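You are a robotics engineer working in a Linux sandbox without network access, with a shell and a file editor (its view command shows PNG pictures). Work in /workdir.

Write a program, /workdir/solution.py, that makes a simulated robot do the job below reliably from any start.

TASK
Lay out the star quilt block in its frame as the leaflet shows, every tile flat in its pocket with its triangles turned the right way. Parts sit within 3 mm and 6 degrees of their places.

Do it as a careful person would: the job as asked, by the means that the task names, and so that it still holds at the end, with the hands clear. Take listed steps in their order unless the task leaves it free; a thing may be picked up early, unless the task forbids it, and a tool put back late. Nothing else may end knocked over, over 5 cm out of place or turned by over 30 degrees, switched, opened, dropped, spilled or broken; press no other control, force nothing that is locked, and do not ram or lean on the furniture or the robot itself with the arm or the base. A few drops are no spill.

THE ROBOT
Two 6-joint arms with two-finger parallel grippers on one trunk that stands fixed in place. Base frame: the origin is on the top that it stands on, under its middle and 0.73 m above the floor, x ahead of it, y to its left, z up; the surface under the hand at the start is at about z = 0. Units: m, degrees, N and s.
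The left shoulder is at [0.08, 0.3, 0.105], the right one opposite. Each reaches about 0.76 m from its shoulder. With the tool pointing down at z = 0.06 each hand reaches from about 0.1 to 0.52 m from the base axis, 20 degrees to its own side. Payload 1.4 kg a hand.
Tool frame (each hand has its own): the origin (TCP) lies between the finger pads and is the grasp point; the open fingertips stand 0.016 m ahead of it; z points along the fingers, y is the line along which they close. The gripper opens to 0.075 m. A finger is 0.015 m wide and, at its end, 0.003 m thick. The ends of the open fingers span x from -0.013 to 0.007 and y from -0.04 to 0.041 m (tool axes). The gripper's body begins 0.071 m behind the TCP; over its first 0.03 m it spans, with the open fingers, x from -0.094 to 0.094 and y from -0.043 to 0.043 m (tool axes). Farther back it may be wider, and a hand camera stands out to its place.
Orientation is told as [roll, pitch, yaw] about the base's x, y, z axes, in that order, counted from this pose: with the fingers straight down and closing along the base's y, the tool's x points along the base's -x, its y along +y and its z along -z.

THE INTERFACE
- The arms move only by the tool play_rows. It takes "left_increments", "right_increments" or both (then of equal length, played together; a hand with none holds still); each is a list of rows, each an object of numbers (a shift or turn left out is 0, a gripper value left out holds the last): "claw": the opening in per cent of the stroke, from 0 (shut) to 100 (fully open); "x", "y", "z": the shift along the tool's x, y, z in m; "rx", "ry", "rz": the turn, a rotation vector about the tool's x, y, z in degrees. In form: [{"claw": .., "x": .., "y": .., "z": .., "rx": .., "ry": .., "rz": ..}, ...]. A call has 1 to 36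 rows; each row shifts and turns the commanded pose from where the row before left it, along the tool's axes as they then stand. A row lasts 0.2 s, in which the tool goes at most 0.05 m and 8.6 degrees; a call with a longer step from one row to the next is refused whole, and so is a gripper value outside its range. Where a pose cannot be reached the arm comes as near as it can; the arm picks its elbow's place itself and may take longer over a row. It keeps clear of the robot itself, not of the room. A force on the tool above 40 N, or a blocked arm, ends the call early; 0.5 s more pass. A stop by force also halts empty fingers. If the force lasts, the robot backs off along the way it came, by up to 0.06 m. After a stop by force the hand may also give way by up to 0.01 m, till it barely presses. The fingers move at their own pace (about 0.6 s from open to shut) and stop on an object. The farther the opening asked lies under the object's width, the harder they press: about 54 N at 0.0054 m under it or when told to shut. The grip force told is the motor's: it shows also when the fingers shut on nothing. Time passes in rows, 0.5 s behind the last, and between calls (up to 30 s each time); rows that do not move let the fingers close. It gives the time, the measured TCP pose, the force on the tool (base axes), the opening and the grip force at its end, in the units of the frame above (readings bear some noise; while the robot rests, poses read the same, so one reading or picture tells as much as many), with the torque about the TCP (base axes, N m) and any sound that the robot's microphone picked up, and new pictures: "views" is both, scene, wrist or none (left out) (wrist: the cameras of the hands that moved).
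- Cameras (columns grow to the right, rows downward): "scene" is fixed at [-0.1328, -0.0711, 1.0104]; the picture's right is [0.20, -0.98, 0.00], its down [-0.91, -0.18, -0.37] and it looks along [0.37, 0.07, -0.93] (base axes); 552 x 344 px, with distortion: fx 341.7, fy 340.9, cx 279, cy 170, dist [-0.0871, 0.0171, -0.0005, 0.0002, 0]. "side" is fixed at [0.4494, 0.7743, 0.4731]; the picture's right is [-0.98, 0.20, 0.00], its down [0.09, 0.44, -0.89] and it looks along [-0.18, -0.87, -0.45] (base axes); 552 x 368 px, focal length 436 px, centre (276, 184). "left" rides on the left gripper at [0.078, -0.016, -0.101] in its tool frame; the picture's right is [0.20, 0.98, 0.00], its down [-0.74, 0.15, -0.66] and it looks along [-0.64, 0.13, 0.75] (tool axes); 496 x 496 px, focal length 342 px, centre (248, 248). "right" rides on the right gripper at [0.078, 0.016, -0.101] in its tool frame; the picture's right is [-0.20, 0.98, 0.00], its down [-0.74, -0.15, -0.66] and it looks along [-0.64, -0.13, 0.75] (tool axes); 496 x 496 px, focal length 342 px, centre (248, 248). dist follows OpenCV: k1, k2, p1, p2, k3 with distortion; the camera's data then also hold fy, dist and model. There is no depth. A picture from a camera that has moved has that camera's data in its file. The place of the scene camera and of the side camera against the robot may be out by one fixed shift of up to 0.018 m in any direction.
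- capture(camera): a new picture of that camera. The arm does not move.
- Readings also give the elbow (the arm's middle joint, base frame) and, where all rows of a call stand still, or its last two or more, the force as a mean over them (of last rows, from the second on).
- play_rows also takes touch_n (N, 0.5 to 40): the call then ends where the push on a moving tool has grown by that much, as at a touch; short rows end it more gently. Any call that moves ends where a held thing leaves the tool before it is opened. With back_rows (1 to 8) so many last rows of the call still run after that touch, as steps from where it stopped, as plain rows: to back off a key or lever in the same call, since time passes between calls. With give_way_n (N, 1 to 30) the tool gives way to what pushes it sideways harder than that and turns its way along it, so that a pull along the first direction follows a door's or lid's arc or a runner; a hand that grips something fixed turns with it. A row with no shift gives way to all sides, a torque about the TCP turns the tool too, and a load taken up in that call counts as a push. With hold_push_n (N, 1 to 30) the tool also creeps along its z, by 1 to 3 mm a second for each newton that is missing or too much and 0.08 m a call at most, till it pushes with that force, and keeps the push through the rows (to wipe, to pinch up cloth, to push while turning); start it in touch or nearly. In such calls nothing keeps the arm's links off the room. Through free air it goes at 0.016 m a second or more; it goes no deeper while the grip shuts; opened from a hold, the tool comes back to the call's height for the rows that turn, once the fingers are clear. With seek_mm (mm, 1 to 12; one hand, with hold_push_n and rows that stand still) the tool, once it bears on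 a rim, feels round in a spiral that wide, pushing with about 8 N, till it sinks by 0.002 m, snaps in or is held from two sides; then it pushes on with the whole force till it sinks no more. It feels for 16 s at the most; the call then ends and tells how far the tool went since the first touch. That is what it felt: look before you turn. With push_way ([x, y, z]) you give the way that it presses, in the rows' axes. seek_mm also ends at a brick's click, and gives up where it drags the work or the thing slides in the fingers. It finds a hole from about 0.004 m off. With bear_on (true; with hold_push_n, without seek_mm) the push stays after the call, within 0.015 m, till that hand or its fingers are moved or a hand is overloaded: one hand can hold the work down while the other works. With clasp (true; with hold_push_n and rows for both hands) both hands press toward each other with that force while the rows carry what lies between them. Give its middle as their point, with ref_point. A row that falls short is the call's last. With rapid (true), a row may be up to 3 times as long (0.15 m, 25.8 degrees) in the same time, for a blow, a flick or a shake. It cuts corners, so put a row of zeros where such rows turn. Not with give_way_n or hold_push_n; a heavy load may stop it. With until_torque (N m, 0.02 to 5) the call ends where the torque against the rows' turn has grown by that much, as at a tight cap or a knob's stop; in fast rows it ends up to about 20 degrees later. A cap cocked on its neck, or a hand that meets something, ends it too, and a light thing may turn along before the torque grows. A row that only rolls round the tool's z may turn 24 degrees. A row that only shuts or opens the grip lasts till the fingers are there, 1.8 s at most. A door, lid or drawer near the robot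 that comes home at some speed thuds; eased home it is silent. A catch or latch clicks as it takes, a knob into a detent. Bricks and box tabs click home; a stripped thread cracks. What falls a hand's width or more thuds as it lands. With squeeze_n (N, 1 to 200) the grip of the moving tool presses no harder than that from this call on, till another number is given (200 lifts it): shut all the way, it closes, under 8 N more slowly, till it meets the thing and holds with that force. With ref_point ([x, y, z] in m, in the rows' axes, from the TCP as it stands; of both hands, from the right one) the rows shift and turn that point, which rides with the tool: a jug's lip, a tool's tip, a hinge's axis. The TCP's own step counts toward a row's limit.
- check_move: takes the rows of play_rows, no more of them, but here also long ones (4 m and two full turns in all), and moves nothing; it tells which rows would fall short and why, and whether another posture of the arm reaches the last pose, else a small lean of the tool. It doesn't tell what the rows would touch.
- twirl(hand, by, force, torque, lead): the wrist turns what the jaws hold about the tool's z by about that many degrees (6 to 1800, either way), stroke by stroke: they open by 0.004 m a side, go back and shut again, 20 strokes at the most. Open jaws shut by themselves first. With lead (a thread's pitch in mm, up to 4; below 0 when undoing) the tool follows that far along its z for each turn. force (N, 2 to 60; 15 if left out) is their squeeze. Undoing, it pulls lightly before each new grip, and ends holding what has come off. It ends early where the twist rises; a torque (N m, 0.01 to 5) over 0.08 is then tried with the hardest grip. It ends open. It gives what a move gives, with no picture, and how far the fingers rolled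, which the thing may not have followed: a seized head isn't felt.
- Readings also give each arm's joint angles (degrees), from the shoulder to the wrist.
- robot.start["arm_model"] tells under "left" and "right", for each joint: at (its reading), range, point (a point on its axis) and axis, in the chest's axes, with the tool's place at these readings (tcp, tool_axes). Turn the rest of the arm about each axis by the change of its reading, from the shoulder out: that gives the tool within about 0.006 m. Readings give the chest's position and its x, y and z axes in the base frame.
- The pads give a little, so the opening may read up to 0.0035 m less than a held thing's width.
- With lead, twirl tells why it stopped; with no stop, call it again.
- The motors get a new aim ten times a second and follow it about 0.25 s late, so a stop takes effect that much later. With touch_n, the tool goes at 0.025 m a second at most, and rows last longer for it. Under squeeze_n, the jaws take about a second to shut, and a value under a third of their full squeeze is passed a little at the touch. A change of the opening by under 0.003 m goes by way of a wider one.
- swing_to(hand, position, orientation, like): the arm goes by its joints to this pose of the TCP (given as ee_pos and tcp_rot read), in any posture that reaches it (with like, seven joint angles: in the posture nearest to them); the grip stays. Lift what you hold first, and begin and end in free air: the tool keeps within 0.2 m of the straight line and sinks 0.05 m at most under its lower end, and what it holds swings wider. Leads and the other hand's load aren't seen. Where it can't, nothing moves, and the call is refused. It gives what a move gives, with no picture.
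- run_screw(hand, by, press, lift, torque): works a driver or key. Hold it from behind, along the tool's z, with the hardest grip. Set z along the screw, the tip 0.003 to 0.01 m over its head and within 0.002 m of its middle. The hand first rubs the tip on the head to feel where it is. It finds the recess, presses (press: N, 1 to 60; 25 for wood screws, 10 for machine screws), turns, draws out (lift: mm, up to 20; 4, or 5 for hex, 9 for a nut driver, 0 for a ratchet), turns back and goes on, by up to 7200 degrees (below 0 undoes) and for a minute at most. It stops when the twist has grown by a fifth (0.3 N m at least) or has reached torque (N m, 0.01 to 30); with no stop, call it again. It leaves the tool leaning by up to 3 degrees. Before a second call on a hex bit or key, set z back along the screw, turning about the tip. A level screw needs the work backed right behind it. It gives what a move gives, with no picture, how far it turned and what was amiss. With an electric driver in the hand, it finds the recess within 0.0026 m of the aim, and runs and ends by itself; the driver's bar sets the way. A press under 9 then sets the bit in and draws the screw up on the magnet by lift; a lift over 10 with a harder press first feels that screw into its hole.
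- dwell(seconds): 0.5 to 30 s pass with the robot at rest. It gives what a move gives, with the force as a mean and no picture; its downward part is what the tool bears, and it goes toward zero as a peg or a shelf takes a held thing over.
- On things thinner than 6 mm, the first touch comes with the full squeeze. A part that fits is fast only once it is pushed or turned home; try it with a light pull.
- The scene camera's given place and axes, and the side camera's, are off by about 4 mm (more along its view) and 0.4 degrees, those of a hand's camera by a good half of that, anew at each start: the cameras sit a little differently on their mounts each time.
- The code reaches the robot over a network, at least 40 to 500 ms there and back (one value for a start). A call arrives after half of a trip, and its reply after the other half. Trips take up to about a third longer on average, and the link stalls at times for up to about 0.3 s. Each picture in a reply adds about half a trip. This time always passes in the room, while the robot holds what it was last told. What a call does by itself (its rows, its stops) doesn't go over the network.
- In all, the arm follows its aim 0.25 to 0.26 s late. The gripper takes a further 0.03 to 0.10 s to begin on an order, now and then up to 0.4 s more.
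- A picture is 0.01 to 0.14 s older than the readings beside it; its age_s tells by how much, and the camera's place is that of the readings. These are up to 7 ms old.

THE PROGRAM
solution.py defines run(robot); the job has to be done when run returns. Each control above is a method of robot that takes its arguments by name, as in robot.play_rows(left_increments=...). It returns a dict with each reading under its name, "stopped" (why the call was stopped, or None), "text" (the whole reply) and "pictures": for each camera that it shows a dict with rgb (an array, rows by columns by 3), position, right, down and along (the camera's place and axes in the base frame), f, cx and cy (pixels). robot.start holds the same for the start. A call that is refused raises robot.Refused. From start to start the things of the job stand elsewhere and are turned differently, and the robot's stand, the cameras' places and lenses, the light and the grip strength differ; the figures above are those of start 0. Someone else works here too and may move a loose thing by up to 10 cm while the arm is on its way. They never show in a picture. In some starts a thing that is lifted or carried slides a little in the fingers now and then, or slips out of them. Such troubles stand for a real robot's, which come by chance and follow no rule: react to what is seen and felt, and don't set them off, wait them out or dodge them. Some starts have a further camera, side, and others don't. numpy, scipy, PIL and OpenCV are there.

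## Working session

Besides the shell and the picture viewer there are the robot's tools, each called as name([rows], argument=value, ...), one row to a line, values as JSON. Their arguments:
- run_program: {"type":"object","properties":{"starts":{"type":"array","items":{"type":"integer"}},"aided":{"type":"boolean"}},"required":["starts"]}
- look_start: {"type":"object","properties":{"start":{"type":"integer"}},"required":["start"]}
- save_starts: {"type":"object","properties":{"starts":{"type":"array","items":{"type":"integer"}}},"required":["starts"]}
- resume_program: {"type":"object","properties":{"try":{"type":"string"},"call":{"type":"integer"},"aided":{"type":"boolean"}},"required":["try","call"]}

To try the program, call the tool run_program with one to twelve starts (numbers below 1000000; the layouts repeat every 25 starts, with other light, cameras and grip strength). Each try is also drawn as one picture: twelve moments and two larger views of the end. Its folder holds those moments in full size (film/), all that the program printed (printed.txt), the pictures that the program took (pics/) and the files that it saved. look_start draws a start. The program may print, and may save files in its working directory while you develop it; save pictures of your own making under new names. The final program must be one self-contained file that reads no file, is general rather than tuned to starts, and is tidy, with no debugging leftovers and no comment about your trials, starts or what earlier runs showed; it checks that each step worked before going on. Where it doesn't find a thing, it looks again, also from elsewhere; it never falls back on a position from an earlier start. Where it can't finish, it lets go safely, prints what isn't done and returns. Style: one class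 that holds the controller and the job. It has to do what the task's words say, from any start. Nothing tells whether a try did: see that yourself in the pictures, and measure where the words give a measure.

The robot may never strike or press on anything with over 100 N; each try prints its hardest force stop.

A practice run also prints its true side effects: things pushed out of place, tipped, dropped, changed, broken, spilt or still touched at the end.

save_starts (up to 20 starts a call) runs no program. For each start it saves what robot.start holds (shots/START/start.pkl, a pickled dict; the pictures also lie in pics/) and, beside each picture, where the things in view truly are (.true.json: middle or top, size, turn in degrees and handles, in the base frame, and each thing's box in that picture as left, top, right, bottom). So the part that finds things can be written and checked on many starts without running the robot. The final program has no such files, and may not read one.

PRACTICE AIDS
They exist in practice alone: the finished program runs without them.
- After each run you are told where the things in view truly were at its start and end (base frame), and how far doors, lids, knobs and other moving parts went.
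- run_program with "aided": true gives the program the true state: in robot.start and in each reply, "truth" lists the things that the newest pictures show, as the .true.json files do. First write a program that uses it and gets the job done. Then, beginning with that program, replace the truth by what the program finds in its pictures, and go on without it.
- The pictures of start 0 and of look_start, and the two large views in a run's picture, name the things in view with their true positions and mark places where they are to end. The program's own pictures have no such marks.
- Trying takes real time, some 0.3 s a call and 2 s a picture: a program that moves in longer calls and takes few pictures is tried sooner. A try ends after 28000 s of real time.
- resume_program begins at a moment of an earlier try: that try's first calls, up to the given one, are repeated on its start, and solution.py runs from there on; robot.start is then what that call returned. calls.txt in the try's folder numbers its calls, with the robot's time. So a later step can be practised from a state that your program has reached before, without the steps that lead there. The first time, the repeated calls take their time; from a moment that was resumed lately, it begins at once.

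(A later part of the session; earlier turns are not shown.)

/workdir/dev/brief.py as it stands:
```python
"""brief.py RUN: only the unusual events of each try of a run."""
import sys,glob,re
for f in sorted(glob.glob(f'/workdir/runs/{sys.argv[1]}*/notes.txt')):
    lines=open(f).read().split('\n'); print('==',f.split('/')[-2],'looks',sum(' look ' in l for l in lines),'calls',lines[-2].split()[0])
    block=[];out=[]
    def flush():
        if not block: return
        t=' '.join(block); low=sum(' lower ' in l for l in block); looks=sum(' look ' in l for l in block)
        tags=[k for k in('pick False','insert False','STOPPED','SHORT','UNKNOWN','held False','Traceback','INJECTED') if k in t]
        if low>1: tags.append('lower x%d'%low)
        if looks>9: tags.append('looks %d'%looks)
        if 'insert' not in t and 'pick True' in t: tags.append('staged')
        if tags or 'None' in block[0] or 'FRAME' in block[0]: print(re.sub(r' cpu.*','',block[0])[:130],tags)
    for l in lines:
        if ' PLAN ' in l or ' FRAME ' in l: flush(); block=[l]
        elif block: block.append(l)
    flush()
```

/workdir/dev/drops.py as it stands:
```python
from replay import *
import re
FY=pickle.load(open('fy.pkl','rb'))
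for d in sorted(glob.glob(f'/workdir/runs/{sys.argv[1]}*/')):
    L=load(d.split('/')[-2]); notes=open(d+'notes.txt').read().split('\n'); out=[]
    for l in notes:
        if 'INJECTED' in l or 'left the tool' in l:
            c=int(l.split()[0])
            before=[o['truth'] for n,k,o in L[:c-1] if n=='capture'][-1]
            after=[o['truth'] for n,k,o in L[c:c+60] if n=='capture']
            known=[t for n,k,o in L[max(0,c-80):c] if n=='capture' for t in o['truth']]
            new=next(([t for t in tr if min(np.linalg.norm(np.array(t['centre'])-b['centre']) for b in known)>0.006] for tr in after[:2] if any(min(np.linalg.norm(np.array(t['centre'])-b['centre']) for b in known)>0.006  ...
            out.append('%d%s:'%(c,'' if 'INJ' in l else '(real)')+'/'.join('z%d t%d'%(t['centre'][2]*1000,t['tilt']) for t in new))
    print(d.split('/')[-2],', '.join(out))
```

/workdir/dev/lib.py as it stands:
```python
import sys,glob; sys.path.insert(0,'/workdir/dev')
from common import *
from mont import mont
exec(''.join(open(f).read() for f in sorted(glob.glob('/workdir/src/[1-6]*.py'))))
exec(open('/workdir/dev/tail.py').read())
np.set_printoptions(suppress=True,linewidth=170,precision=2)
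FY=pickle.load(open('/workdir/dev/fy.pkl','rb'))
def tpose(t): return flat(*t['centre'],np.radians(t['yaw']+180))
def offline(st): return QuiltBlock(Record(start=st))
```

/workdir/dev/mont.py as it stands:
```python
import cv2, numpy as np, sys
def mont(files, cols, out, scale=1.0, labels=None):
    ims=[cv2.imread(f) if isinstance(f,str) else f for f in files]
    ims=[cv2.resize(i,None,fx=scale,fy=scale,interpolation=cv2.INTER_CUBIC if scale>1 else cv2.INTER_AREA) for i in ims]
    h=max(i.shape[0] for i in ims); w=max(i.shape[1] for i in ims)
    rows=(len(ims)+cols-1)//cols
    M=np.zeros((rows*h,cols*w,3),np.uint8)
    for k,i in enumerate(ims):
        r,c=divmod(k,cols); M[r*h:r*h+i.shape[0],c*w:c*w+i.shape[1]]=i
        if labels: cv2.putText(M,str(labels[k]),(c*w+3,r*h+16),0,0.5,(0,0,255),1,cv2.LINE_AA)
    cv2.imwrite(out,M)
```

```bash
cd /workdir && cp -r src src_v2; cd dev && python drops.py 018; python brief.py 018 | cut -c1-190 | head -150
```

```text
018_start50 35:, 325:z36 t0, 395:z33 t44, 597:z21 t0
018_start51 246:z36 t0, 392:z34 t29
018_start52 319:z49 t0, 388:, 474:z49 t0, 748:z49 t0
018_start53 154:z29 t0
018_start54 262:z29 t0, 305:z36 t1, 406:z21 t0, 462:
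018_start55 40:z34 t12, 286:z36 t0, 1121:z21 t0
018_start56 192:z29 t0
018_start57 235:z21 t0, 369:z36 t0, 434:z28 t22
018_start58 41:z40 t7, 211:z36 t0, 326:z21 t0, 478:z21 t0
018_start59 42:z21 t0, 314:z32 t9, 401:z21 t0, 510:z36 t5
018_start60 284:z49 t0
018_start61 180:z29 t0, 227:z41 t0
== 018_start50 looks 157 calls 785
26 FRAME (303.0 0.4 0.0 y0.2 t0.0) fix [ -8.7 -12.1  -0. ] [4, 8, 4] []
26 PLAN blue right (288.1 -375.8 19.0 y147.5 t0.0) rough  grasp 2 (0, 0, 0) -> (1, 2) ['pick False', 'INJECTED']
71 PLAN blue right (143.8 -163.4 19.0 y41.1 t0.1) rough  grasp 0 (0, 0, 0) -> (2, 1) ['pick False']
309 PLAN gold right (218.6 -242.7 20.7 y3.5 t0.0)   grasp 0 (0, 0, 0) -> (2, 3) ['insert False', 'INJECTED']
330 PLAN gold right (275.3 -110.0 36.1 y75.6 t0.0)  wary grasp 0 ('STRAY', array([0., 0., 0.])) ->  ['staged']
381 PLAN gold left (294.0 148.4 21.0 y89.6 t0.0)   grasp 3 (-10, 0, 0) -> (0, 1) ['insert False', 'INJECTED']
400 PLAN gold left (309.3 131.0 19.0 y0.0 t0.0) rough wary grasp 3 (-10, 0, 0) -> (0, 1) ['pick False']
403 PLAN gold left (320.8 119.9 27.5 y90.5 t24.3)  wary grasp 2 ('STRAY', array([20.,  0.,  0.])) ->  ['pick False']
414 PLAN gold left (320.6 119.8 28.1 y90.4 t28.2)  wary grasp 0 ('STRAY', array([-10.,   0.,   0.])) ->  ['pick False']
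417 PLAN gold left (271.9 77.9 30.1 y179.5 t7.8)  wary grasp 2 ('STRAY', array([-10.,   0.,   0.])) ->  ['pick False']
420 PLAN gold left (320.6 119.8 28.1 y90.4 t28.2)  wary grasp 3 ('STRAY', array([0., 0., 0.])) ->  ['pick False']
423 PLAN gold right (320.6 119.8 28.1 y90.4 t28.2)  wary grasp 0 ('STRAY', array([-50.,   0.,   0.])) ->  ['pick False']
428 PLAN gold left (320.6 119.8 28.1 y90.4 t28.2)  wary grasp 2 ('STRAY', array([30.,  0.,  0.])) ->  ['pick False']
433 PLAN gold left (326.3 75.4 27.0 y-89.5 t4.0)  wary grasp 0 ('STRAY', array([-10.,   0.,   0.])) ->  ['pick False']
441 PLAN gold left (321.0 118.9 21.1 y89.4 t13.6)  wary grasp 2 ('STRAY', array([10.,  0.,  0.])) ->  ['pick False']
451 PLAN gold left (322.1 119.2 31.6 y90.1 t41.9)  wary grasp 2 ('STRAY', array([30.,  0.,  0.])) ->  ['staged']
476 PLAN gold right (148.6 -295.0 19.0 y-57.3 t0.1) rough wary grasp 1 (0, 0, 0) -> (3, 2) ['pick False']
485 PLAN gold right (143.8 -295.6 16.9 y-55.1 t12.6)  wary grasp 1 (-10, 0, 0) -> (3, 2) ['pick False']
520 PLAN gold right (143.8 -295.6 16.9 y-55.1 t12.6)   grasp 0 (-10, 0, 0) -> (0, 1) ['pick False']
526 PLAN gold right (143.8 -295.6 16.9 y-55.1 t12.6)   grasp 0 (-20, 0, 0) -> (0, 1) ['pick False']
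530 PLAN gold right (143.8 -295.6 16.9 y-55.1 t12.6)   grasp 0 (0, 0, 0) -> (223.4 -164.8 21.0 y90.2 t0.0) ['pick False']
534 PLAN gold right (143.8 -295.6 16.9 y-55.1 t12.6)   grasp 1 (10, 0, 0) -> (263.4 -164.7 21.0 y-179.8 t0.0) ['pick False']
538 PLAN gold right (143.8 -295.6 16.9 y-55.1 t12.6)   grasp 0 (10, 0, 0) -> (223.4 -164.8 21.0 y90.2 t0.0) ['pick False']
542 PLAN gold right (143.8 -295.6 16.9 y-55.1 t12.6)   grasp 2 (0, 0, 0) -> (223.4 -164.8 21.0 y-179.8 t0.0) ['pick False']
546 PLAN gold right (143.8 -295.6 16.9 y-55.1 t12.6)   grasp 1 (-20, 0, 0) -> (222.5 165.2 21.0 y0.2 t0.0) ['pick False']
550 PLAN gold right (143.8 -295.6 16.9 y-55.1 t12.6)   grasp 1 (20, 0, 0) -> (222.5 165.2 21.0 y90.2 t0.0) ['pick False']
554 PLAN gold right (143.8 -295.6 16.9 y-55.1 t12.6)   grasp 0 (20, 0, 0) -> (223.4 -164.8 21.0 y90.2 t0.0) ['pick False']
558 PLAN gold right (143.8 -295.6 16.9 y-55.1 t12.6)   grasp 2 (-10, 0, 0) -> (223.4 -164.8 21.0 y-179.8 t0.0) ['pick False']
562 PLAN gold right (143.8 -295.6 16.9 y-55.1 t12.6)   grasp 1 (15, 0.011, 0) -> (263.4 -164.7 21.0 y-179.8 t0.0) ['pick False']
566 PLAN gold right (143.8 -295.6 16.9 y-55.1 t12.6)   grasp 0 (15, 0.011, 0) -> (223.4 -164.8 21.0 y90.2 t0.0) ['pick False', 'SHORT']
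570 PLAN gold right (141.7 -296.7 17.1 y-55.4 t12.9)   grasp 2 (20, 0, 0) -> (222.5 165.2 21.0 y0.2 t0.0) ['pick False']
575 PLAN gold right (141.7 -296.7 17.1 y-55.4 t12.9)   grasp 1 (25, 0.011, 0) -> (222.5 165.2 21.0 y90.2 t0.0) ['pick False']
580 PLAN gold right (141.7 -296.7 17.1 y-55.4 t12.9)   grasp 2 (15, 0.011, 0) -> (223.4 -164.8 21.0 y-179.8 t0.0) ['pick False']
585 PLAN gold right (141.7 -296.7 17.1 y-55.4 t12.9)   grasp 0 (25, 0.011, 0) -> (223.5 -204.8 21.0 y90.2 t0.0) ['INJECTED', 'staged']
630 PLAN green left (219.5 315.7 20.6 y2.4 t0.0)   grasp 0 (0, 0, 0) -> (0, 0) ['lower x3', 'looks 11']
677 PLAN green left (301.1 240.1 21.0 y-88.9 t0.0)   grasp 0 (0, 0, 0) -> (3, 3) ['lower x2']
731 PLAN green left (471.0 244.6 19.0 y11.3 t0.0) rough  grasp 1 (20, 0, 0) -> (3, 0) ['looks 12']
== 018_start51 looks 136 calls 581
26 FRAME (306.0 -201.5 0.0 y0.4 t0.0) fix [ 7.8  6.6 -0. ] [4, 8, 4] []
83 PLAN blue right (182.6 -362.6 19.0 y6.6 t0.1) rough  grasp 0 (0, 0, 0) -> (2, 1) ['pick False']
234 PLAN gold right (166.2 -443.1 17.1 y163.3 t17.6)   grasp 2 (0, 0, 0) -> (1, 0) ['insert False', 'INJECTED']
251 PLAN gold right (342.2 -290.7 35.0 y0.0 t0.0) rough wary grasp 0 ('STRAY', array([0., 0., 0.])) ->  ['pick False']
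254 PLAN gold right (334.5 -277.6 35.7 y-125.1 t0.0)  wary grasp 2 ('STRAY', array([0., 0., 0.])) ->  ['staged']
350 PLAN gold right (161.0 -574.2 19.0 y-91.4 t0.1) rough  grasp 0 (0, 0, 0) -> (3, 1) ['pick False']
374 PLAN gold right (256.6 142.4 22.5 y139.3 t0.0)   grasp 3 (-20, 0, 0) -> (0, 1) ['insert False', 'INJECTED']
397 PLAN gold right (343.9 21.9 33.7 y123.0 t28.1)  wary grasp 3 ('STRAY', array([-30.,   0.,   0.])) ->  ['staged']
498 PLAN green right (165.0 127.7 18.9 y-26.4 t0.0) rough  grasp 0 (0, 0, 0) -> (3, 3) ['pick False']
537 PLAN green right (389.1 -366.1 20.3 y-2.1 t0.0)   grasp 0 (-10, 0, 0) -> (0, 0) ['looks 12']
== 018_start52 looks 186 calls 816
26 FRAME (310.0 -104.4 0.0 y-1.6 t0.0) fix [ 3.4  4.5 -0. ] [3, 8, 4] []
56 PLAN blue right (308.9 -371.8 19.0 y-174.8 t0.0) rough  grasp 3 (0, 0, 0) -> (1, 2) ['pick False']
119 PLAN blue None 0 []
123 PLAN blue None 0 []
128 PLAN blue None 0 []
133 PLAN blue None 0 []
136 PLAN blue None 0 []
139 PLAN blue None 0 []
142 PLAN blue None 0 []
145 PLAN blue None 0 []
148 PLAN blue None 0 []
151 PLAN blue None 0 []
154 PLAN blue None 0 []
157 PLAN blue None 0 []
162 PLAN blue None 0 []
167 PLAN blue None 0 []
172 PLAN blue None 0 []
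177 PLAN blue None 0 []
182 PLAN blue None 0 []
187 PLAN blue None 0 []
192 PLAN blue None 0 []
197 PLAN blue None 0 []
202 PLAN blue None 0 []
306 PLAN gold right (149.6 45.8 10.7 y-179.5 t0.0)   grasp 3 (0, 0, 0) -> (2, 3) ['insert False', 'INJECTED']
324 PLAN gold right (264.3 -113.7 47.9 y118.3 t0.0)  wary grasp 0 ('STRAY', array([0., 0., 0.])) ->  ['staged']
374 PLAN gold right (237.2 135.5 21.6 y177.6 t0.0)   grasp 3 (-10, 0, 0) -> (0, 1) ['insert False', 'INJECTED']
428 PLAN gold right (311.0 58.0 22.1 y89.5 t0.0)   grasp 3 (-10, 0, 0) -> (0, 1) ['lower x2']
460 PLAN gold left (330.5 196.2 21.5 y151.3 t0.0)   grasp 2 (0, 0, 0) -> (3, 1) ['insert False', 'INJECTED']
481 PLAN gold right (398.2 -422.7 19.1 y83.0 t0.0) rough wary grasp 0 (0, 0, 0) -> (3, 1) ['pick False']
484 PLAN gold right (383.6 -428.9 22.4 y80.3 t0.0)  wary grasp 0 (0, 0, 0) -> (3, 1) ['insert False', 'lower x5', 'looks 15']
567 PLAN gold None 0 []
570 PLAN gold None 0 []
575 PLAN gold None 0 []
580 PLAN gold None 0 []
583 PLAN gold right (270.5 -39.0 49.0 y15.3 t0.0)  wary grasp 1 ('STRAY', array([0., 0., 0.])) ->  ['staged']
604 PLAN gold right (261.0 -43.4 35.0 y0.0 t0.0) rough wary grasp 1 ('STRAY', array([0., 0., 0.])) ->  ['pick False']
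690 PLAN green right (317.3 132.7 18.6 y89.8 t0.0)   grasp 0 (-20, 0, 0) -> (0, 0) ['lower x2', 'looks 10']
730 PLAN green left (393.6 131.0 22.5 y-93.0 t0.0)   grasp 1 (-20, 0, 0) -> (3, 3) ['insert False', 'INJECTED']
755 PLAN green right (338.7 -53.9 47.0 y-54.9 t0.0)  wary grasp 0 ('STRAY', array([0., 0., 0.])) ->  ['staged']
773 PLAN green right (139.1 -60.5 9.9 y-0.8 t0.0)  wary grasp 1 (0, 0, 0) -> (3, 3) ['looks 12']
== 018_start53 looks 117 calls 517
26 FRAME (305.2 97.8 0.0 y0.3 t0.0) fix [-12.3  -3.7  -0. ] [4, 8, 4] []
26 PLAN blue left (144.6 -93.6 19.0 y-52.2 t0.1) rough  grasp 3 (0, 0, 0) -> (2, 1) ['pick False']
136 PLAN gold left (339.3 419.8 19.0 y-79.7 t0.1) rough  grasp 1 (0, 0, 0) -> (2, 0) ['insert False', 'INJECTED']
269 PLAN gold right (150.1 -185.6 19.0 y-60.3 t0.1) rough  grasp 1 (0, 0, 0) -> (3, 2) ['pick False']
338 PLAN gold left (227.9 268.3 20.5 y86.8 t0.0)   grasp 3 (-10, 0, 0) -> (0, 1) ['pick False', 'SHORT']
467 PLAN green left (460.9 360.7 8.1 y-174.8 t0.0)   grasp 3 (10, 0, 0) -> (0, 0) ['looks 13']
== 018_start54 looks 140 calls 598
26 FRAME (316.0 -195.1 0.0 y1.9 t0.0) fix [15.8  2.8 -0. ] [4, 8, 4] []
247 PLAN gold right (231.2 45.0 24.7 y-179.1 t0.0)   grasp 2 (0, 0, 0) -> (2, 3) ['insert False', 'INJECTED']
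290 PLAN gold right (402.6 -435.4 19.6 y-174.6 t0.0)   grasp 2 (-10, 0, 0) -> (0, 2) ['insert False', 'INJECTED']
310 PLAN gold right (406.7 -268.4 37.1 y-177.6 t0.0)  wary grasp 2 ('STRAY', array([-10.,   0.,   0.])) ->  ['staged']
393 PLAN green left (414.2 94.0 20.6 y-135.8 t0.0)   grasp 0 (0, 0, 0) -> (3, 0) ['insert False', 'INJECTED']
448 PLAN green left (222.8 133.4 22.8 y38.8 t0.0)   grasp 2 (0, 0, 0) -> (3, 0) ['insert False', 'INJECTED']
532 PLAN green right (404.1 -349.9 19.1 y25.7 t0.0)   grasp 3 (0, 0, 0) -> (0, 3) ['looks 13']
577 PLAN blue right (289.2 -167.7 28.9 y2.0 t4.1)  wary grasp 0 ('STRAY', array([0., 0., 0.])) ->  ['pick False']
== 018_start55 looks 286 calls 1214
26 FRAME (297.9 -203.2 0.0 y-1.0 t0.0) fix [  1.6 -21.9  -0. ] [4, 8, 4] []
26 PLAN blue right (266.8 -533.8 19.0 y11.1 t0.0) rough  grasp 0 (0, 0, 0) -> (1, 1) ['insert False', 'INJECTED']
45 PLAN blue right (327.9 -234.5 34.5 y-71.2 t12.2)  wary grasp 0 ('STRAY', array([10.,  0.,  0.])) ->  ['staged']
122 PLAN blue right (191.2 -363.1 19.0 y65.0 t0.0) rough  grasp 3 (0, 0, 0) -> (1, 2) ['pick False']
180 PLAN gold right (294.4 -373.2 22.1 y-179.3 t0.0)   grasp 2 (0, 0, 0) -> (1, 0) ['lower x2']
274 PLAN gold right (126.5 -540.4 19.0 y63.1 t0.0) rough  grasp 3 (-10, 0, 0) -> (0, 1) ['insert False', 'INJECTED']
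291 PLAN gold right (377.7 -293.4 36.3 y83.6 t0.0)  wary grasp 3 ('STRAY', array([-10.,   0.,   0.])) ->  ['staged']
395 PLAN gold right (135.4 -101.5 19.0 y-70.8 t0.1) rough  grasp 1 (0, 0, 0) -> (0, 2) ['lower x2']
437 PLAN gold right (306.9 127.1 21.6 y12.2 t3.8)   grasp 1 (-10, 0, 0) -> (3, 2) ['insert False', 'SHORT', 'UNKNOWN', 'looks 17']
499 PLAN blue right (321.7 -230.5 30.4 y179.0 t3.7)  wary grasp 2 ('STRAY', array([0., 0., 0.])) ->  ['pick False']
502 PLAN gold right (124.6 -88.4 11.3 y43.7 t0.0)  wary grasp 1 (0, 0, 0) -> (3, 2) ['pick False']
505 PLAN gold right (123.8 -88.8 11.6 y43.9 t0.0)  wary grasp 0 (0, 0, 0) -> (3, 2) ['pick False']
508 PLAN gold right (125.1 -90.3 10.7 y43.8 t0.0)  wary grasp 1 (-10, 0, 0) -> (3, 2) ['pick False']
511 PLAN gold right (124.6 -88.4 10.7 y43.5 t0.0)  wary grasp 0 (10, 0, 0) -> (3, 2) ['pick False']
517 PLAN gold right (124.2 -90.3 11.8 y43.8 t0.0)  wary grasp 0 (-10, 0, 0) -> (3, 2) ['pick False']
520 PLAN gold right (125.3 -90.4 10.5 y43.9 t0.0)  wary grasp 1 (10, 0, 0) -> (3, 2) ['pick False']
523 PLAN gold right (125.1 -91.1 11.8 y43.9 t0.0)  wary grasp 1 (-20, 0, 0) -> (3, 2) ['pick False']
526 PLAN gold right (124.0 -88.1 10.7 y43.6 t0.0)  wary grasp 3 (0, 0, 0) -> (220.7 -36.9 21.0 y179.0 t0.0) ['pick False']
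529 PLAN gold left (124.7 -90.2 11.3 y44.0 t0.0)  wary grasp 2 (-10, 0, 0) -> (220.7 -36.9 21.0 y179.0 t0.0) ['staged']
555 PLAN gold right (223.1 -35.0 20.2 y179.6 t0.0)  wary grasp 2 (0, 0, 0) -> (3, 2) ['insert False', 'looks 16']
617 PLAN blue right (321.6 -230.9 30.7 y178.9 t4.0)  wary grasp 2 ('STRAY', array([-10.,   0.,   0.])) ->  ['pick False']
620 PLAN gold right (128.5 -79.3 11.1 y134.7 t0.0)  wary grasp 0 (0, 0, 0) -> (3, 2) ['pick False']
623 PLAN gold right (128.1 -78.7 11.6 y134.5 t0.0)  wary grasp 2 (0, 0, 0) -> (3, 2) ['insert False', 'looks 18']
683 PLAN blue right (321.7 -230.8 30.7 y179.1 t3.7)  wary grasp 1 ('STRAY', array([0., 0., 0.])) ->  ['pick False']
686 PLAN gold right (121.0 -94.1 22.9 y-136.8 t8.1)  wary grasp 1 (0, 0, 0) -> (3, 2) ['pick False']
696 PLAN gold right (124.0 -90.2 11.0 y-136.4 t0.0)  wary grasp 2 (0, 0, 0) -> (3, 2) ['pick False']
699 PLAN gold right (124.6 -90.5 10.3 y-136.4 t0.0)  wary grasp 1 (10, 0, 0) -> (3, 2) ['pick False']
702 PLAN gold right (123.5 -90.4 10.5 y-136.2 t0.0)  wary grasp 2 (-10, 0, 0) -> (3, 2) ['pick False']
705 PLAN gold right (124.5 -90.3 10.1 y-136.6 t0.0)  wary grasp 2 (10, 0, 0) -> (3, 2) ['pick False']
712 PLAN gold right (122.7 -90.4 11.5 y-136.3 t0.0)  wary grasp 3 (0, 0, 0) -> (254.5 -407.5 21.0 y-1.0 t0.0) ['pick False']
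715 PLAN gold right (123.4 -88.9 11.4 y-135.9 t0.0)  wary grasp 2 (-20, 0, 0) -> (3, 2) ['pick False']
718 PLAN gold right (124.1 -90.6 10.1 y-136.4 t0.0)  wary grasp 1 (20, 0, 0) -> (3, 2) ['pick False']
721 PLAN gold left (123.7 -90.3 9.7 y-136.4 t0.0)  wary grasp 0 (-10, 0, 0) -> (220.7 -36.9 21.0 y-1.0 t0.0) ['staged']
743 PLAN gold right (224.1 -36.5 19.6 y-0.5 t0.0)  wary grasp 1 (0, 0, 0) -> (3, 2) ['insert False', 'UNKNOWN', 'looks 17']
842 PLAN gold right (248.9 -417.3 20.8 y-46.6 t0.0)  wary grasp 0 (0, 0, 0) -> (3, 2) ['pick False']
849 PLAN gold right (248.9 -417.3 20.8 y-46.6 t0.0)  wary grasp 1 (0, 0, 0) -> (3, 2) ['pick False']
852 PLAN gold right (249.6 -416.8 20.5 y-46.6 t0.0)  wary grasp 0 (-10, 0, 0) -> (3, 2) ['pick False']
855 PLAN gold right (248.8 -419.6 20.8 y-46.7 t0.0)  wary grasp 0 (10, 0, 0) -> (3, 2) ['pick False']
858 PLAN gold right (246.6 -418.1 21.5 y-46.9 t0.0)  wary grasp 1 (-10, 0, 0) -> (3, 2) ['pick False']
861 PLAN gold right (248.9 -417.6 21.0 y-46.5 t0.0)  wary grasp 1 (10, 0, 0) -> (3, 2) ['pick False']
864 PLAN gold right (248.3 -418.6 22.4 y-46.6 t0.0)  wary grasp 1 (-20, 0, 0) -> (3, 2) ['pick False']
867 PLAN gold right (249.9 -416.7 20.9 y-46.3 t0.0)  wary grasp 3 (0, 0, 0) -> (220.7 -36.9 21.0 y89.0 t0.0) ['pick False']
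870 PLAN gold right (248.6 -418.9 21.6 y-46.6 t0.0)  wary grasp 3 (-10, 0, 0) -> (220.7 -36.9 21.0 y89.0 t0.0) ['pick False']
```

```bash
cd /workdir && awk '$1>=476 && $1<=600' runs/018_start50/notes.txt | cut -c1-170 | head -70; echo; awk '$1>=437 && $1<=530' runs/018_start55/notes.txt | cut -c1-170 | head -90
```

```text
476   look left loc sup 69/0.92 strain 0 [-0.6  0.1 -0.8  0.   0.2  0. ] meas 2 tiles 16  cpu 0.1
476  let go (3.7 167.6 20.8 y-89.4 t0.0) loose known
476 PLAN gold right (148.6 -295.0 19.0 y-57.3 t0.1) rough wary grasp 1 (0, 0, 0) -> (3, 2) cpu 0.3
485   look right loc sup 106/0.89 strain 5 [ 0.3 -1.5 -0.8 -0.3  0.1 -0.1] meas 1 tiles 16  cpu 0.1
485  pick False width 0.0749
485 PLAN gold right (143.8 -295.6 16.9 y-55.1 t12.6)  wary grasp 1 (-10, 0, 0) -> (3, 2) cpu 0.3
490  pick False width 0.0749
490 PLAN gold left (304.4 165.8 20.8 y-89.5 t0.0)  wary grasp 1 (0, 0, 0) -> (3, 2) cpu 0.3
495   look left loc sup 66/0.90 strain 2 [-0.3  0.9 -0.7  0.1  0.1 -0.1] meas 2 tiles 16  cpu 0.1
498     settle True 3 [ 0.2  0.   2.5 -0.2 -0.3  0.2]
499   look left loc sup 34/0.98 strain 1 [ 0.1  0.2 -0.2  0.1  0.1  0.1] meas 2 tiles 16  cpu 0.1
501     settle True 2 [ 0.3  0.1  0.1  0.   0.  -0. ]
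504  pick True width 0.0429
507   look left loc sup 142/0.90 strain 5 [-0.8 -1.3  1.  -0.2  0.1 -0. ] meas 0 tiles 15 held True (-76.2 -26.3 106.7 y-89.6 t0.5) cpu 0.1
508     settle True 1 [ 0.1 -0.9 -3.4 -0.4  0.2 -0.4]
512     settle True 4 [ 0.3  0.2  0.6  0.1 -0.   0.1]
513   look left loc sup 113/0.94 strain 5 [-0.8 -1.   0.7 -0.1  0.   0.1] meas 1 tiles 15 held True (-78.6 -25.6 39.1 y-90.1 t0.2) cpu 0.1
515     lower 2 [-0.1 -0.1  0.1  0.3  0.1  0.1] press [ 0.4 -1.5  8.2] [0.3, 0.1, 2.4]
516   look left loc sup 99/0.92 strain 3 [-0.5 -0.4 -0.3  0.  -0.1  0.1] meas 1 tiles 15 held True (-78.5 -25.9 29.2 y-90.2 t0.3) cpu 0.1
520   look left loc sup 209/0.86 strain 2 [-0.2 -0.3  0.2  0.   0.1 -0.2] meas 2 tiles 16  cpu 0.1
520  let go (-78.5 -26.9 29.0 y-90.1 t0.0) seated known
520  insert True
520 PLAN gold right (143.8 -295.6 16.9 y-55.1 t12.6)   grasp 0 (-10, 0, 0) -> (0, 1) cpu 0.0
526  pick False width 0.0749
526 PLAN gold right (143.8 -295.6 16.9 y-55.1 t12.6)   grasp 0 (-20, 0, 0) -> (0, 1) cpu 0.3
530  pick False width 0.0749
530 PLAN gold right (143.8 -295.6 16.9 y-55.1 t12.6)   grasp 0 (0, 0, 0) -> (223.4 -164.8 21.0 y90.2 t0.0) cpu 0.3
534  pick False width 0.0749
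534 PLAN gold right (143.8 -295.6 16.9 y-55.1 t12.6)   grasp 1 (10, 0, 0) -> (263.4 -164.7 21.0 y-179.8 t0.0) cpu 0.3
538  pick False width 0.0749
538 PLAN gold right (143.8 -295.6 16.9 y-55.1 t12.6)   grasp 0 (10, 0, 0) -> (223.4 -164.8 21.0 y90.2 t0.0) cpu 0.3
542  pick False width 0.0749
542 PLAN gold right (143.8 -295.6 16.9 y-55.1 t12.6)   grasp 2 (0, 0, 0) -> (223.4 -164.8 21.0 y-179.8 t0.0) cpu 0.3
546  pick False width 0.0749
546 PLAN gold right (143.8 -295.6 16.9 y-55.1 t12.6)   grasp 1 (-20, 0, 0) -> (222.5 165.2 21.0 y0.2 t0.0) cpu 0.3
550  pick False width 0.0749
550 PLAN gold right (143.8 -295.6 16.9 y-55.1 t12.6)   grasp 1 (20, 0, 0) -> (222.5 165.2 21.0 y90.2 t0.0) cpu 0.3
554  pick False width 0.0749
554 PLAN gold right (143.8 -295.6 16.9 y-55.1 t12.6)   grasp 0 (20, 0, 0) -> (223.4 -164.8 21.0 y90.2 t0.0) cpu 0.3
558  pick False width 0.0749
558 PLAN gold right (143.8 -295.6 16.9 y-55.1 t12.6)   grasp 2 (-10, 0, 0) -> (223.4 -164.8 21.0 y-179.8 t0.0) cpu 0.3
562  pick False width 0.0749
562 PLAN gold right (143.8 -295.6 16.9 y-55.1 t12.6)   grasp 1 (15, 0.011, 0) -> (263.4 -164.7 21.0 y-179.8 t0.0) cpu 0.3
566  pick False width 0.0749
566 PLAN gold right (143.8 -295.6 16.9 y-55.1 t12.6)   grasp 0 (15, 0.011, 0) -> (223.4 -164.8 21.0 y90.2 t0.0) cpu 0.3
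569   look right NOLOC sup 0/0.00 strain 0 [0. 0. 0. 0. 0. 0.] meas 1 tiles 16  cpu 0.1
570 SHORT ["right hand out of reach, approached as far as the arm can: row 1 (row 1: the arm would meet the robot's body; short by 0.008 m and 0.0 degrees)"]
570     settle False 1 [ -4.9   1.3 -24.1  -0.3   0.3  -0.4]
570  pick False width 0.06
570 PLAN gold right (141.7 -296.7 17.1 y-55.4 t12.9)   grasp 2 (20, 0, 0) -> (222.5 165.2 21.0 y0.2 t0.0) cpu 0.3
575  pick False width 0.06
575 PLAN gold right (141.7 -296.7 17.1 y-55.4 t12.9)   grasp 1 (25, 0.011, 0) -> (222.5 165.2 21.0 y90.2 t0.0) cpu 0.3
580  pick False width 0.06
580 PLAN gold right (141.7 -296.7 17.1 y-55.4 t12.9)   grasp 2 (15, 0.011, 0) -> (223.4 -164.8 21.0 y-179.8 t0.0) cpu 0.3
585  pick False width 0.06
585 PLAN gold right (141.7 -296.7 17.1 y-55.4 t12.9)   grasp 0 (25, 0.011, 0) -> (223.5 -204.8 21.0 y90.2 t0.0) cpu 0.3
588   look right NOLOC sup 0/0.00 strain 0 [0. 0. 0. 0. 0. 0.] meas 1 tiles 16  cpu 0.1
590     settle True 2 [-0.1 -0.7 -0.6  0.1 -0.2  0.1]
591   look right NOLOC sup 0/0.00 strain 0 [0. 0. 0. 0. 0. 0.] meas 1 tiles 16  cpu 0.1
592     settle True 1 [ 1.5 -0.8 -1.3  0.2  0.2 -0.1]
595  pick True width 0.0443
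597   INJECTED DROP 24 (222.4 -186.7 79.9 y86.9 t154.8)

437   look right loc sup 111/0.80 strain 2 [-0.1  0.2 -1.2  0.  -0.1  0. ] meas 5 tiles 16  cpu 0.2
437  let go (79.5 -26.0 29.0 y-180.0 t0.0) seated known
437  insert True
437 PLAN gold right (306.9 127.1 21.6 y12.2 t3.8)   grasp 1 (-10, 0, 0) -> (3, 2) cpu 0.0
440   look right NOLOC sup 0/0.00 strain 0 [-0. -0. -0.  0.  0.  0.] meas 1 tiles 16  cpu 0.1
444     settle True 4 [-1.3  0.  -2.3 -0.   0.  -0.1]
445   look right NOLOC sup 0/0.00 strain 0 [-0. -0. -0.  0.  0.  0.] meas 1 tiles 16  cpu 0.1
448     settle True 3 [-0.6 -0.8 -0.  -0.2  0.1  0. ]
451 SHORT ['right hand out of reach, approached as far as the arm can: row 2 (row 2: joint 4 at its end (1 is at the shoulder); short by 0.006 m and 0.0 degrees)']
451  pick True width 0.0429
455   look right loc sup 140/0.86 strain 1 [-0.2  0.1 -0.1 -0.1  0.1  0. ] meas 2 tiles 15 held True (-82.4 -34.7 83.2 y-89.6 t1.6) cpu 0.1
455     settle False 0 [  3.8   8.  -27.2   1.6   0.1  -0.4]
455  insert False
459   look right NOLOC sup 14/1.00 strain 5 [ 0.1 -1.6 -0.3 -0.2  0.  -0. ] meas 0 tiles 15 held True (-83.3 -172.7 126.4 y-135.1 t3.0) cpu 0.1
459     settle False 0 [  2.5   9.4 -96.9   2.2  -0.8  -0.4]
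462   look right NOLOC sup 0/0.00 strain 0 [-0.  0. -0.  0.  0.  0.] meas 0 tiles 15 held True (-45.0 -172.1 124.8 y179.3 t2.9) cpu 0.1
462     settle False 0 [  4.    8.1 -95.1   1.7  -0.6  -0. ]
465   look right loc sup 173/0.94 strain 11 [-0.2 -1.2 -0.  -0.5 -0.  -0.1] meas 0 tiles 15 held True (-45.7 -170.9 124.5 y-46.5 t1.3) cpu 0.1
465     settle False 0 [  5.1   7.3 -95.    1.7  -1.    0.7]
468   look right NOLOC sup 1/1.00 strain 0 [ 0.3  0.1  0.2  0.1 -0.  -0. ] meas 0 tiles 15 held True (-170.3 76.3 119.8 y43.4 t1.1) cpu 0.1
468     settle False 0 [   1.5    6.4 -101.2    1.9   -0.8    0.6]
471   look right loc sup 139/0.96 strain 7 [-0.6  1.   0.7  0.5  0.1  0.1] meas 0 tiles 15 held True (-172.2 75.5 118.0 y-90.4 t2.3) cpu 0.1
471     settle False 0 [  3.9   6.9 -99.6   2.2  -1.   -0.4]
474   look right NOLOC sup 2/0.37 strain 0 [-0.7  0.2 -0.7  0.1  0.2  0. ] meas 1 tiles 15 held True (-6.3 -171.3 122.3 y-135.3 t3.2) cpu 0.1
474     settle False 0 [  5.4   7.3 -92.8   2.1  -1.5  -0.4]
477   look right loc sup 127/0.92 strain 8 [-0.8 -1.  -1.4 -0.3  0.3 -0.1] meas 1 tiles 15 held True (-3.6 -172.6 125.1 y-1.3 t0.8) cpu 0.1
477     settle False 0 [  3.2   9.  -95.5   1.7  -0.4   0.4]
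480   look right loc sup 174/0.90 strain 6 [ 0.9  0.4  0.1  0.3  0.  -0.1] meas 0 tiles 15 held True (-172.6 36.4 122.1 y-45.7 t1.9) cpu 0.1
480     settle False 0 [   3.5    6.1 -103.5    2.1   -1.4   -0.3]
483   look right NOLOC sup 0/0.00 strain 0 [-0. -0.  0.  0.  0.  0.] meas 0 tiles 15 held True (-83.4 -210.1 127.1 y179.9 t3.1) cpu 0.1
483     settle False 0 [  1.8   6.7 -97.4   1.7  -1.   -0.7]
486   look right loc sup 154/0.94 strain 15 [-1.2 -1.1 -0.5 -0.4  0.3 -0.2] meas 0 tiles 15 held True (-83.6 -212.3 129.0 y-45.7 t1.3) cpu 0.1
486     settle False 0 [  2.5   9.  -99.6   2.   -0.7  -0. ]
489   look right NOLOC sup 0/0.00 strain 0 [ 0.  0. -0.  0.  0.  0.] meas 0 tiles 15 held True (-47.9 -211.1 125.1 y179.2 t3.3) cpu 0.1
489     settle False 0 [  6.3   7.1 -95.5   1.9  -1.2   0.1]
492   look right NOLOC sup 0/0.00 strain 0 [-0.  0. -0.  0.  0.  0.] meas 0 tiles 15 held True (-172.1 113.6 117.4 y43.7 t1.9) cpu 0.1
492     settle False 0 [  3.7   9.1 -99.    1.8  -0.9   0.5]
496   look right NOLOC sup 0/0.00 strain 0 [ 0.  0.  0.  0. -0. -0.] meas 1 tiles 16  cpu 1.0
496  let go (-172.1 113.6 117.4 y43.7 t1.9) loose UNKNOWN
499   look right loc sup 176/0.86 strain 1 [-0.4  0.6 -0.2  0.   0.1  0.1] meas 2 tiles 16  cpu 0.2
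499 PLAN blue right (321.7 -230.5 30.4 y179.0 t3.7)  wary grasp 2 ('STRAY', array([0., 0., 0.])) ->  cpu 0.0
502   look right loc sup 157/0.81 strain 3 [-1.3 -0.9  0.5 -0.1  0.2 -0. ] meas 3 tiles 16  cpu 0.1
502  pick False width 0.0749
502 PLAN gold right (124.6 -88.4 11.3 y43.7 t0.0)  wary grasp 1 (0, 0, 0) -> (3, 2) cpu 0.0
505   look right NOLOC sup 0/0.00 strain 0 [ 0.  0.  0.  0. -0. -0.] meas 1 tiles 16  cpu 0.1
505     settle False 0 [  1.6   6.2 -86.8   2.2  -1.    0.7]
505  pick False width 0.0749
505 PLAN gold right (123.8 -88.8 11.6 y43.9 t0.0)  wary grasp 0 (0, 0, 0) -> (3, 2) cpu 0.0
508   look right loc sup 124/0.92 strain 3 [ 0.5  0.7  0.3  0.3  0.1 -0.1] meas 1 tiles 16  cpu 0.1
508     settle False 0 [  6.6   8.7 -88.1   2.7  -1.4  -0.6]
508  pick False width 0.0749
508 PLAN gold right (125.1 -90.3 10.7 y43.8 t0.0)  wary grasp 1 (-10, 0, 0) -> (3, 2) cpu 0.0
511   look right NOLOC sup 0/0.00 strain 0 [-0. -0.  0.  0.  0.  0.] meas 1 tiles 16  cpu 0.1
511     settle False 0 [  2.4  10.8 -88.1   2.2  -1.    0.2]
511  pick False width 0.0749
511 PLAN gold right (124.6 -88.4 10.7 y43.5 t0.0)  wary grasp 0 (10, 0, 0) -> (3, 2) cpu 0.0
514   look right loc sup 92/0.83 strain 4 [-0.8 -0.1 -0.2 -0.   0.3 -0.1] meas 1 tiles 16  cpu 0.1
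515     settle False 1 [ 2.2  2.4 -3.   0.4 -0.1  0.2]
517  pick False width 0.0601
517 PLAN gold right (124.2 -90.3 11.8 y43.8 t0.0)  wary grasp 0 (-10, 0, 0) -> (3, 2) cpu 0.0
520   look right loc sup 140/0.91 strain 4 [ 0.3  1.1  0.6  0.4  0.1 -0. ] meas 1 tiles 16  cpu 0.1
520     settle False 0 [  5.4   9.1 -87.7   2.5  -1.5   0.1]
520  pick False width 0.0749
520 PLAN gold right (125.3 -90.4 10.5 y43.9 t0.0)  wary grasp 1 (10, 0, 0) -> (3, 2) cpu 0.2
523   look right NOLOC sup 2/1.00 strain 0 [ 0.1  0.   0.1  0.  -0.  -0. ] meas 1 tiles 16  cpu 0.1
523     settle False 0 [  4.7   8.  -87.3   1.4  -1.2   0.8]
523  pick False width 0.0749
523 PLAN gold right (125.1 -91.1 11.8 y43.9 t0.0)  wary grasp 1 (-20, 0, 0) -> (3, 2) cpu 0.2
526   look right NOLOC sup 0/0.00 strain 0 [0. 0. 0. 0. 0. 0.] meas 1 tiles 16  cpu 0.1
526     settle False 0 [  3.8  11.7 -87.9   2.4  -1.   -0.4]
526  pick False width 0.0749
526 PLAN gold right (124.0 -88.1 10.7 y43.6 t0.0)  wary grasp 3 (0, 0, 0) -> (220.7 -36.9 21.0 y179.0 t0.0) cpu 0.2
529   look right loc sup 168/0.96 strain 14 [-1.   0.3 -0.8  0.2  0.4  0.1] meas 1 tiles 16  cpu 0.1
529     settle False 0 [  3.2   3.7 -88.5   2.2  -0.5   0. ]
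529  pick False width 0.0749
529 PLAN gold left (124.7 -90.2 11.3 y44.0 t0.0)  wary grasp 2 (-10, 0, 0) -> (220.7 -36.9 21.0 y179.0 t0.0) cpu 0.2
```

```bash
cd /workdir && cat dev/replay.py; cat dev/data.py | head -60; ls dev
```

```text
"""replay(run, hook): replays the run's own solution.py on its log. hook(job, arm, view, index, reply) after each look."""
import sys,glob,pickle,numpy as np,cv2; sys.path.insert(0,'/workdir/dev')
from mont import mont
np.set_printoptions(suppress=True,linewidth=170,precision=2)
def rundir(run): return (glob.glob(f'/workdir/runs/{run}') or sorted(glob.glob(f'/workdir/runs/{run}*'))[-1:])[0]
def load(run): return pickle.load(open(rundir(run)+'/log.pkl','rb'))
def unpack(o): return dict(o,pictures={n:dict(p,rgb=cv2.imdecode(p['rgb'],1) if p['rgb'].ndim<3 else p['rgb']) for n,p in o.get('pictures',{}).items()})
class Done(BaseException): pass
class Fake:
    class Refused(Exception): pass
    def __init__(s,L,stop): s.L=L; s.i=0; s.start=L[0][2]; s.stop=stop
    def __getattr__(s,name):
        def call(**k):
            if s.i+1>=min(len(s.L),s.stop+1): raise Done()
            s.i+=1; assert s.L[s.i][0]==name,(s.i,name,s.L[s.i][0]); return unpack(s.L[s.i][2])
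        return call
def replay(run,hook=None,stop=10**9,patch=None):
    G={}; exec(open(rundir(run)+'/solution.py').read(),G); L=load(run); r=Fake(L,stop)
    class H(G['Dev']):
        def look(s,arm):
            v=super().look(arm)
            if hook: hook(s,arm,v,r.i,L[r.i][2],G)
            return v
    if patch: patch(H,G)
    j=H(G['Logged'](r))
    try: j.run()
    except Done: pass
    return j,G
def draw(j,G,v,arm=None):
    im=np.ascontiguousarray(v.rgb[...,::-1].astype(np.uint8))
    def box(T,col):
        P=G['carry'](T,G['CORNERS'])
        if ((P-v.eye[:3,3])@v.eye[:3,2]).min()<0.02: return
        uv=j.project(v,P)
        for a,b in G['EDGES'][[0,1,2,3,4,9],:2]: cv2.line(im,tuple((uv[a]*16-8).round().astype(int)),tuple((uv[b]*16-8).round().astype(int)),col,1,cv2.LINE_AA,4)
    for t in j.tiles: box(t.pose,(255,0,255) if t.rough else (0,255,0) if t.pocket else (0,0,255))
    if arm and arm.held: box(j.tool(arm)@arm.held.grip,(255,255,0))
    mk=j.frame_marks(v,j.frame())
    for u in j.project(v,G['carry'](j.frame(),mk[:,:3])): cv2.circle(im,tuple((u*16-8).round().astype(int)),12,(255,0,0),-1,cv2.LINE_AA,4)
    return im
def show(run,calls,cols=3,scale=1.0):
    ims=[];lab=[]
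    def hook(j,arm,v,i,o,G):
        if i+1 in calls: ims.append(draw(j,G,v,arm)); lab.append(i+1)
    j,G=replay(run,hook,max(calls)); mont(ims,cols,'/workdir/view/a.png',scale,lab); return j,G
if __name__=='__main__': show(sys.argv[1],[int(a) for a in sys.argv[2:]])
from lib import *
J=offline(start(13))
def looks(pat):
    for f in sorted(glob.glob(f'/workdir/dev/data/{pat}*.pkl')):
        st=int(f.split('start')[-1][:-4])
        for d in pickle.load(open(f,'rb')):
            d['run']=f.split('/')[-1][:-4]; d['true_frame']=flat(0.302,FY[st%25],0,0); yield d
def view(d,tool=None):
    tool=d['tool'] if tool is None else tool
    v=J.view_of(dict(d['pic'],rgb=cv2.imdecode(d['pic']['rgb'],1)),tool@d['mount']); J.mask_gripper(v,tool,d['opening']); v.raw=cv2.imdecode(d['pic']['rgb'],1); return v
def truths(d):
    fix=d['frame']@inverse(d['true_frame'])
    return [(t['name'].split()[0],fix@tpose(t),t['tilt']) for t in d['truth']]
def nearest(d,colour,T):
    c=[x for x in truths(d) if x[0]==colour]
    return min(c,key=lambda x:np.linalg.norm(x[1][:3,3]-T[:3,3])) if c else None
def zoom(v,c,T,truth=None,k=5,pad=14,others=(),gain=1.0):
    uv=J.project(v,carry(T,CORNERS)); lo=np.clip(uv.min(0)-pad,0,495).astype(int); hi=np.clip(uv.max(0)+pad,0,495).astype(int)
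    im=v.raw[lo[1]:hi[1],lo[0]:hi[0],::-1]; im=(255*(im/255.)**(1/gain)).astype(np.uint8); im=cv2.resize(im,None,fx=k,fy=k,interpolation=cv2.INTER_CUBIC)
    P=lambda u:tuple((((u-lo)*k-0.5)*16).round().astype(int))
    if truth is not None:
        for u in J.project(v,carry(truth,CORNERS)): cv2.circle(im,P(u),40,(255,0,255),1,cv2.LINE_AA,4)
    for u in uv: cv2.circle(im,P(u),24,(255,255,0),-1,cv2.LINE_AA,4)
    m=J.tile_marks(v,c,T,others); t,n,w,vis=J.seek_edges(v,T,m,2); u0=J.project(v,carry(T,m[:,:3]))
    for a,b,ww,vv in zip(u0,t,w,vis):
        if vv>0: cv2.circle(im,P(a),14,(255,0,0),-1,cv2.LINE_AA,4)
        if ww>0.1: cv2.circle(im,P(b),18,(0,0,255),-1,cv2.LINE_AA,4)
    return im
def pad_all(ims):
    h=max(i.shape[0] for i in ims); w=max(i.shape[1] for i in ims)
    return [np.pad(i,((0,h-i.shape[0]),(0,w-i.shape[1]),(0,0))) for i in ims]
def world(d):
    J.belief[-3:]=*d['frame'][:2,3],yaw_of(d['frame']); J.bench=d['bench']; J.tiles=[]
    for c,T,rough,p,_ in d['tiles']:
        t=J.new_tile(c,T); t.rough=rough
        if p: t.pocket=J.pockets[p[0]*4+p[1]]; t.seat=inverse(d['frame'])@T
awk.pkl
awk_fit0.pkl
awk_fit1.pkl
brief.py
build.sh
common.py
data
data.py
drift.py
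drops.py
ends.py
exp6.py
exp7.py
exp_open.py
exphead.py
findview.py
fing.py
fix_tail.py
frameviews.pkl
fy.pkl
geom.pkl
geom.py
harvest.py
kin.py
lib.py
mont.py
off.py
replay.py
sub.py
t1.py
t10.py
t11.py
t12.py
t2.py
t20.py
t21.py
t22.py
t23.py
t24.py
t25.py
t26.py
t27.py
t28.py
t3.pkl
t3.py
t4.py
t40.py
t41.py
t42.py
t43.py
t44.py
t45.py
t4b.py
t5.py
t6.py
t7.py
t7b.py
t8.py
t8b.py
t8c.py
t9.py
tail.py
```

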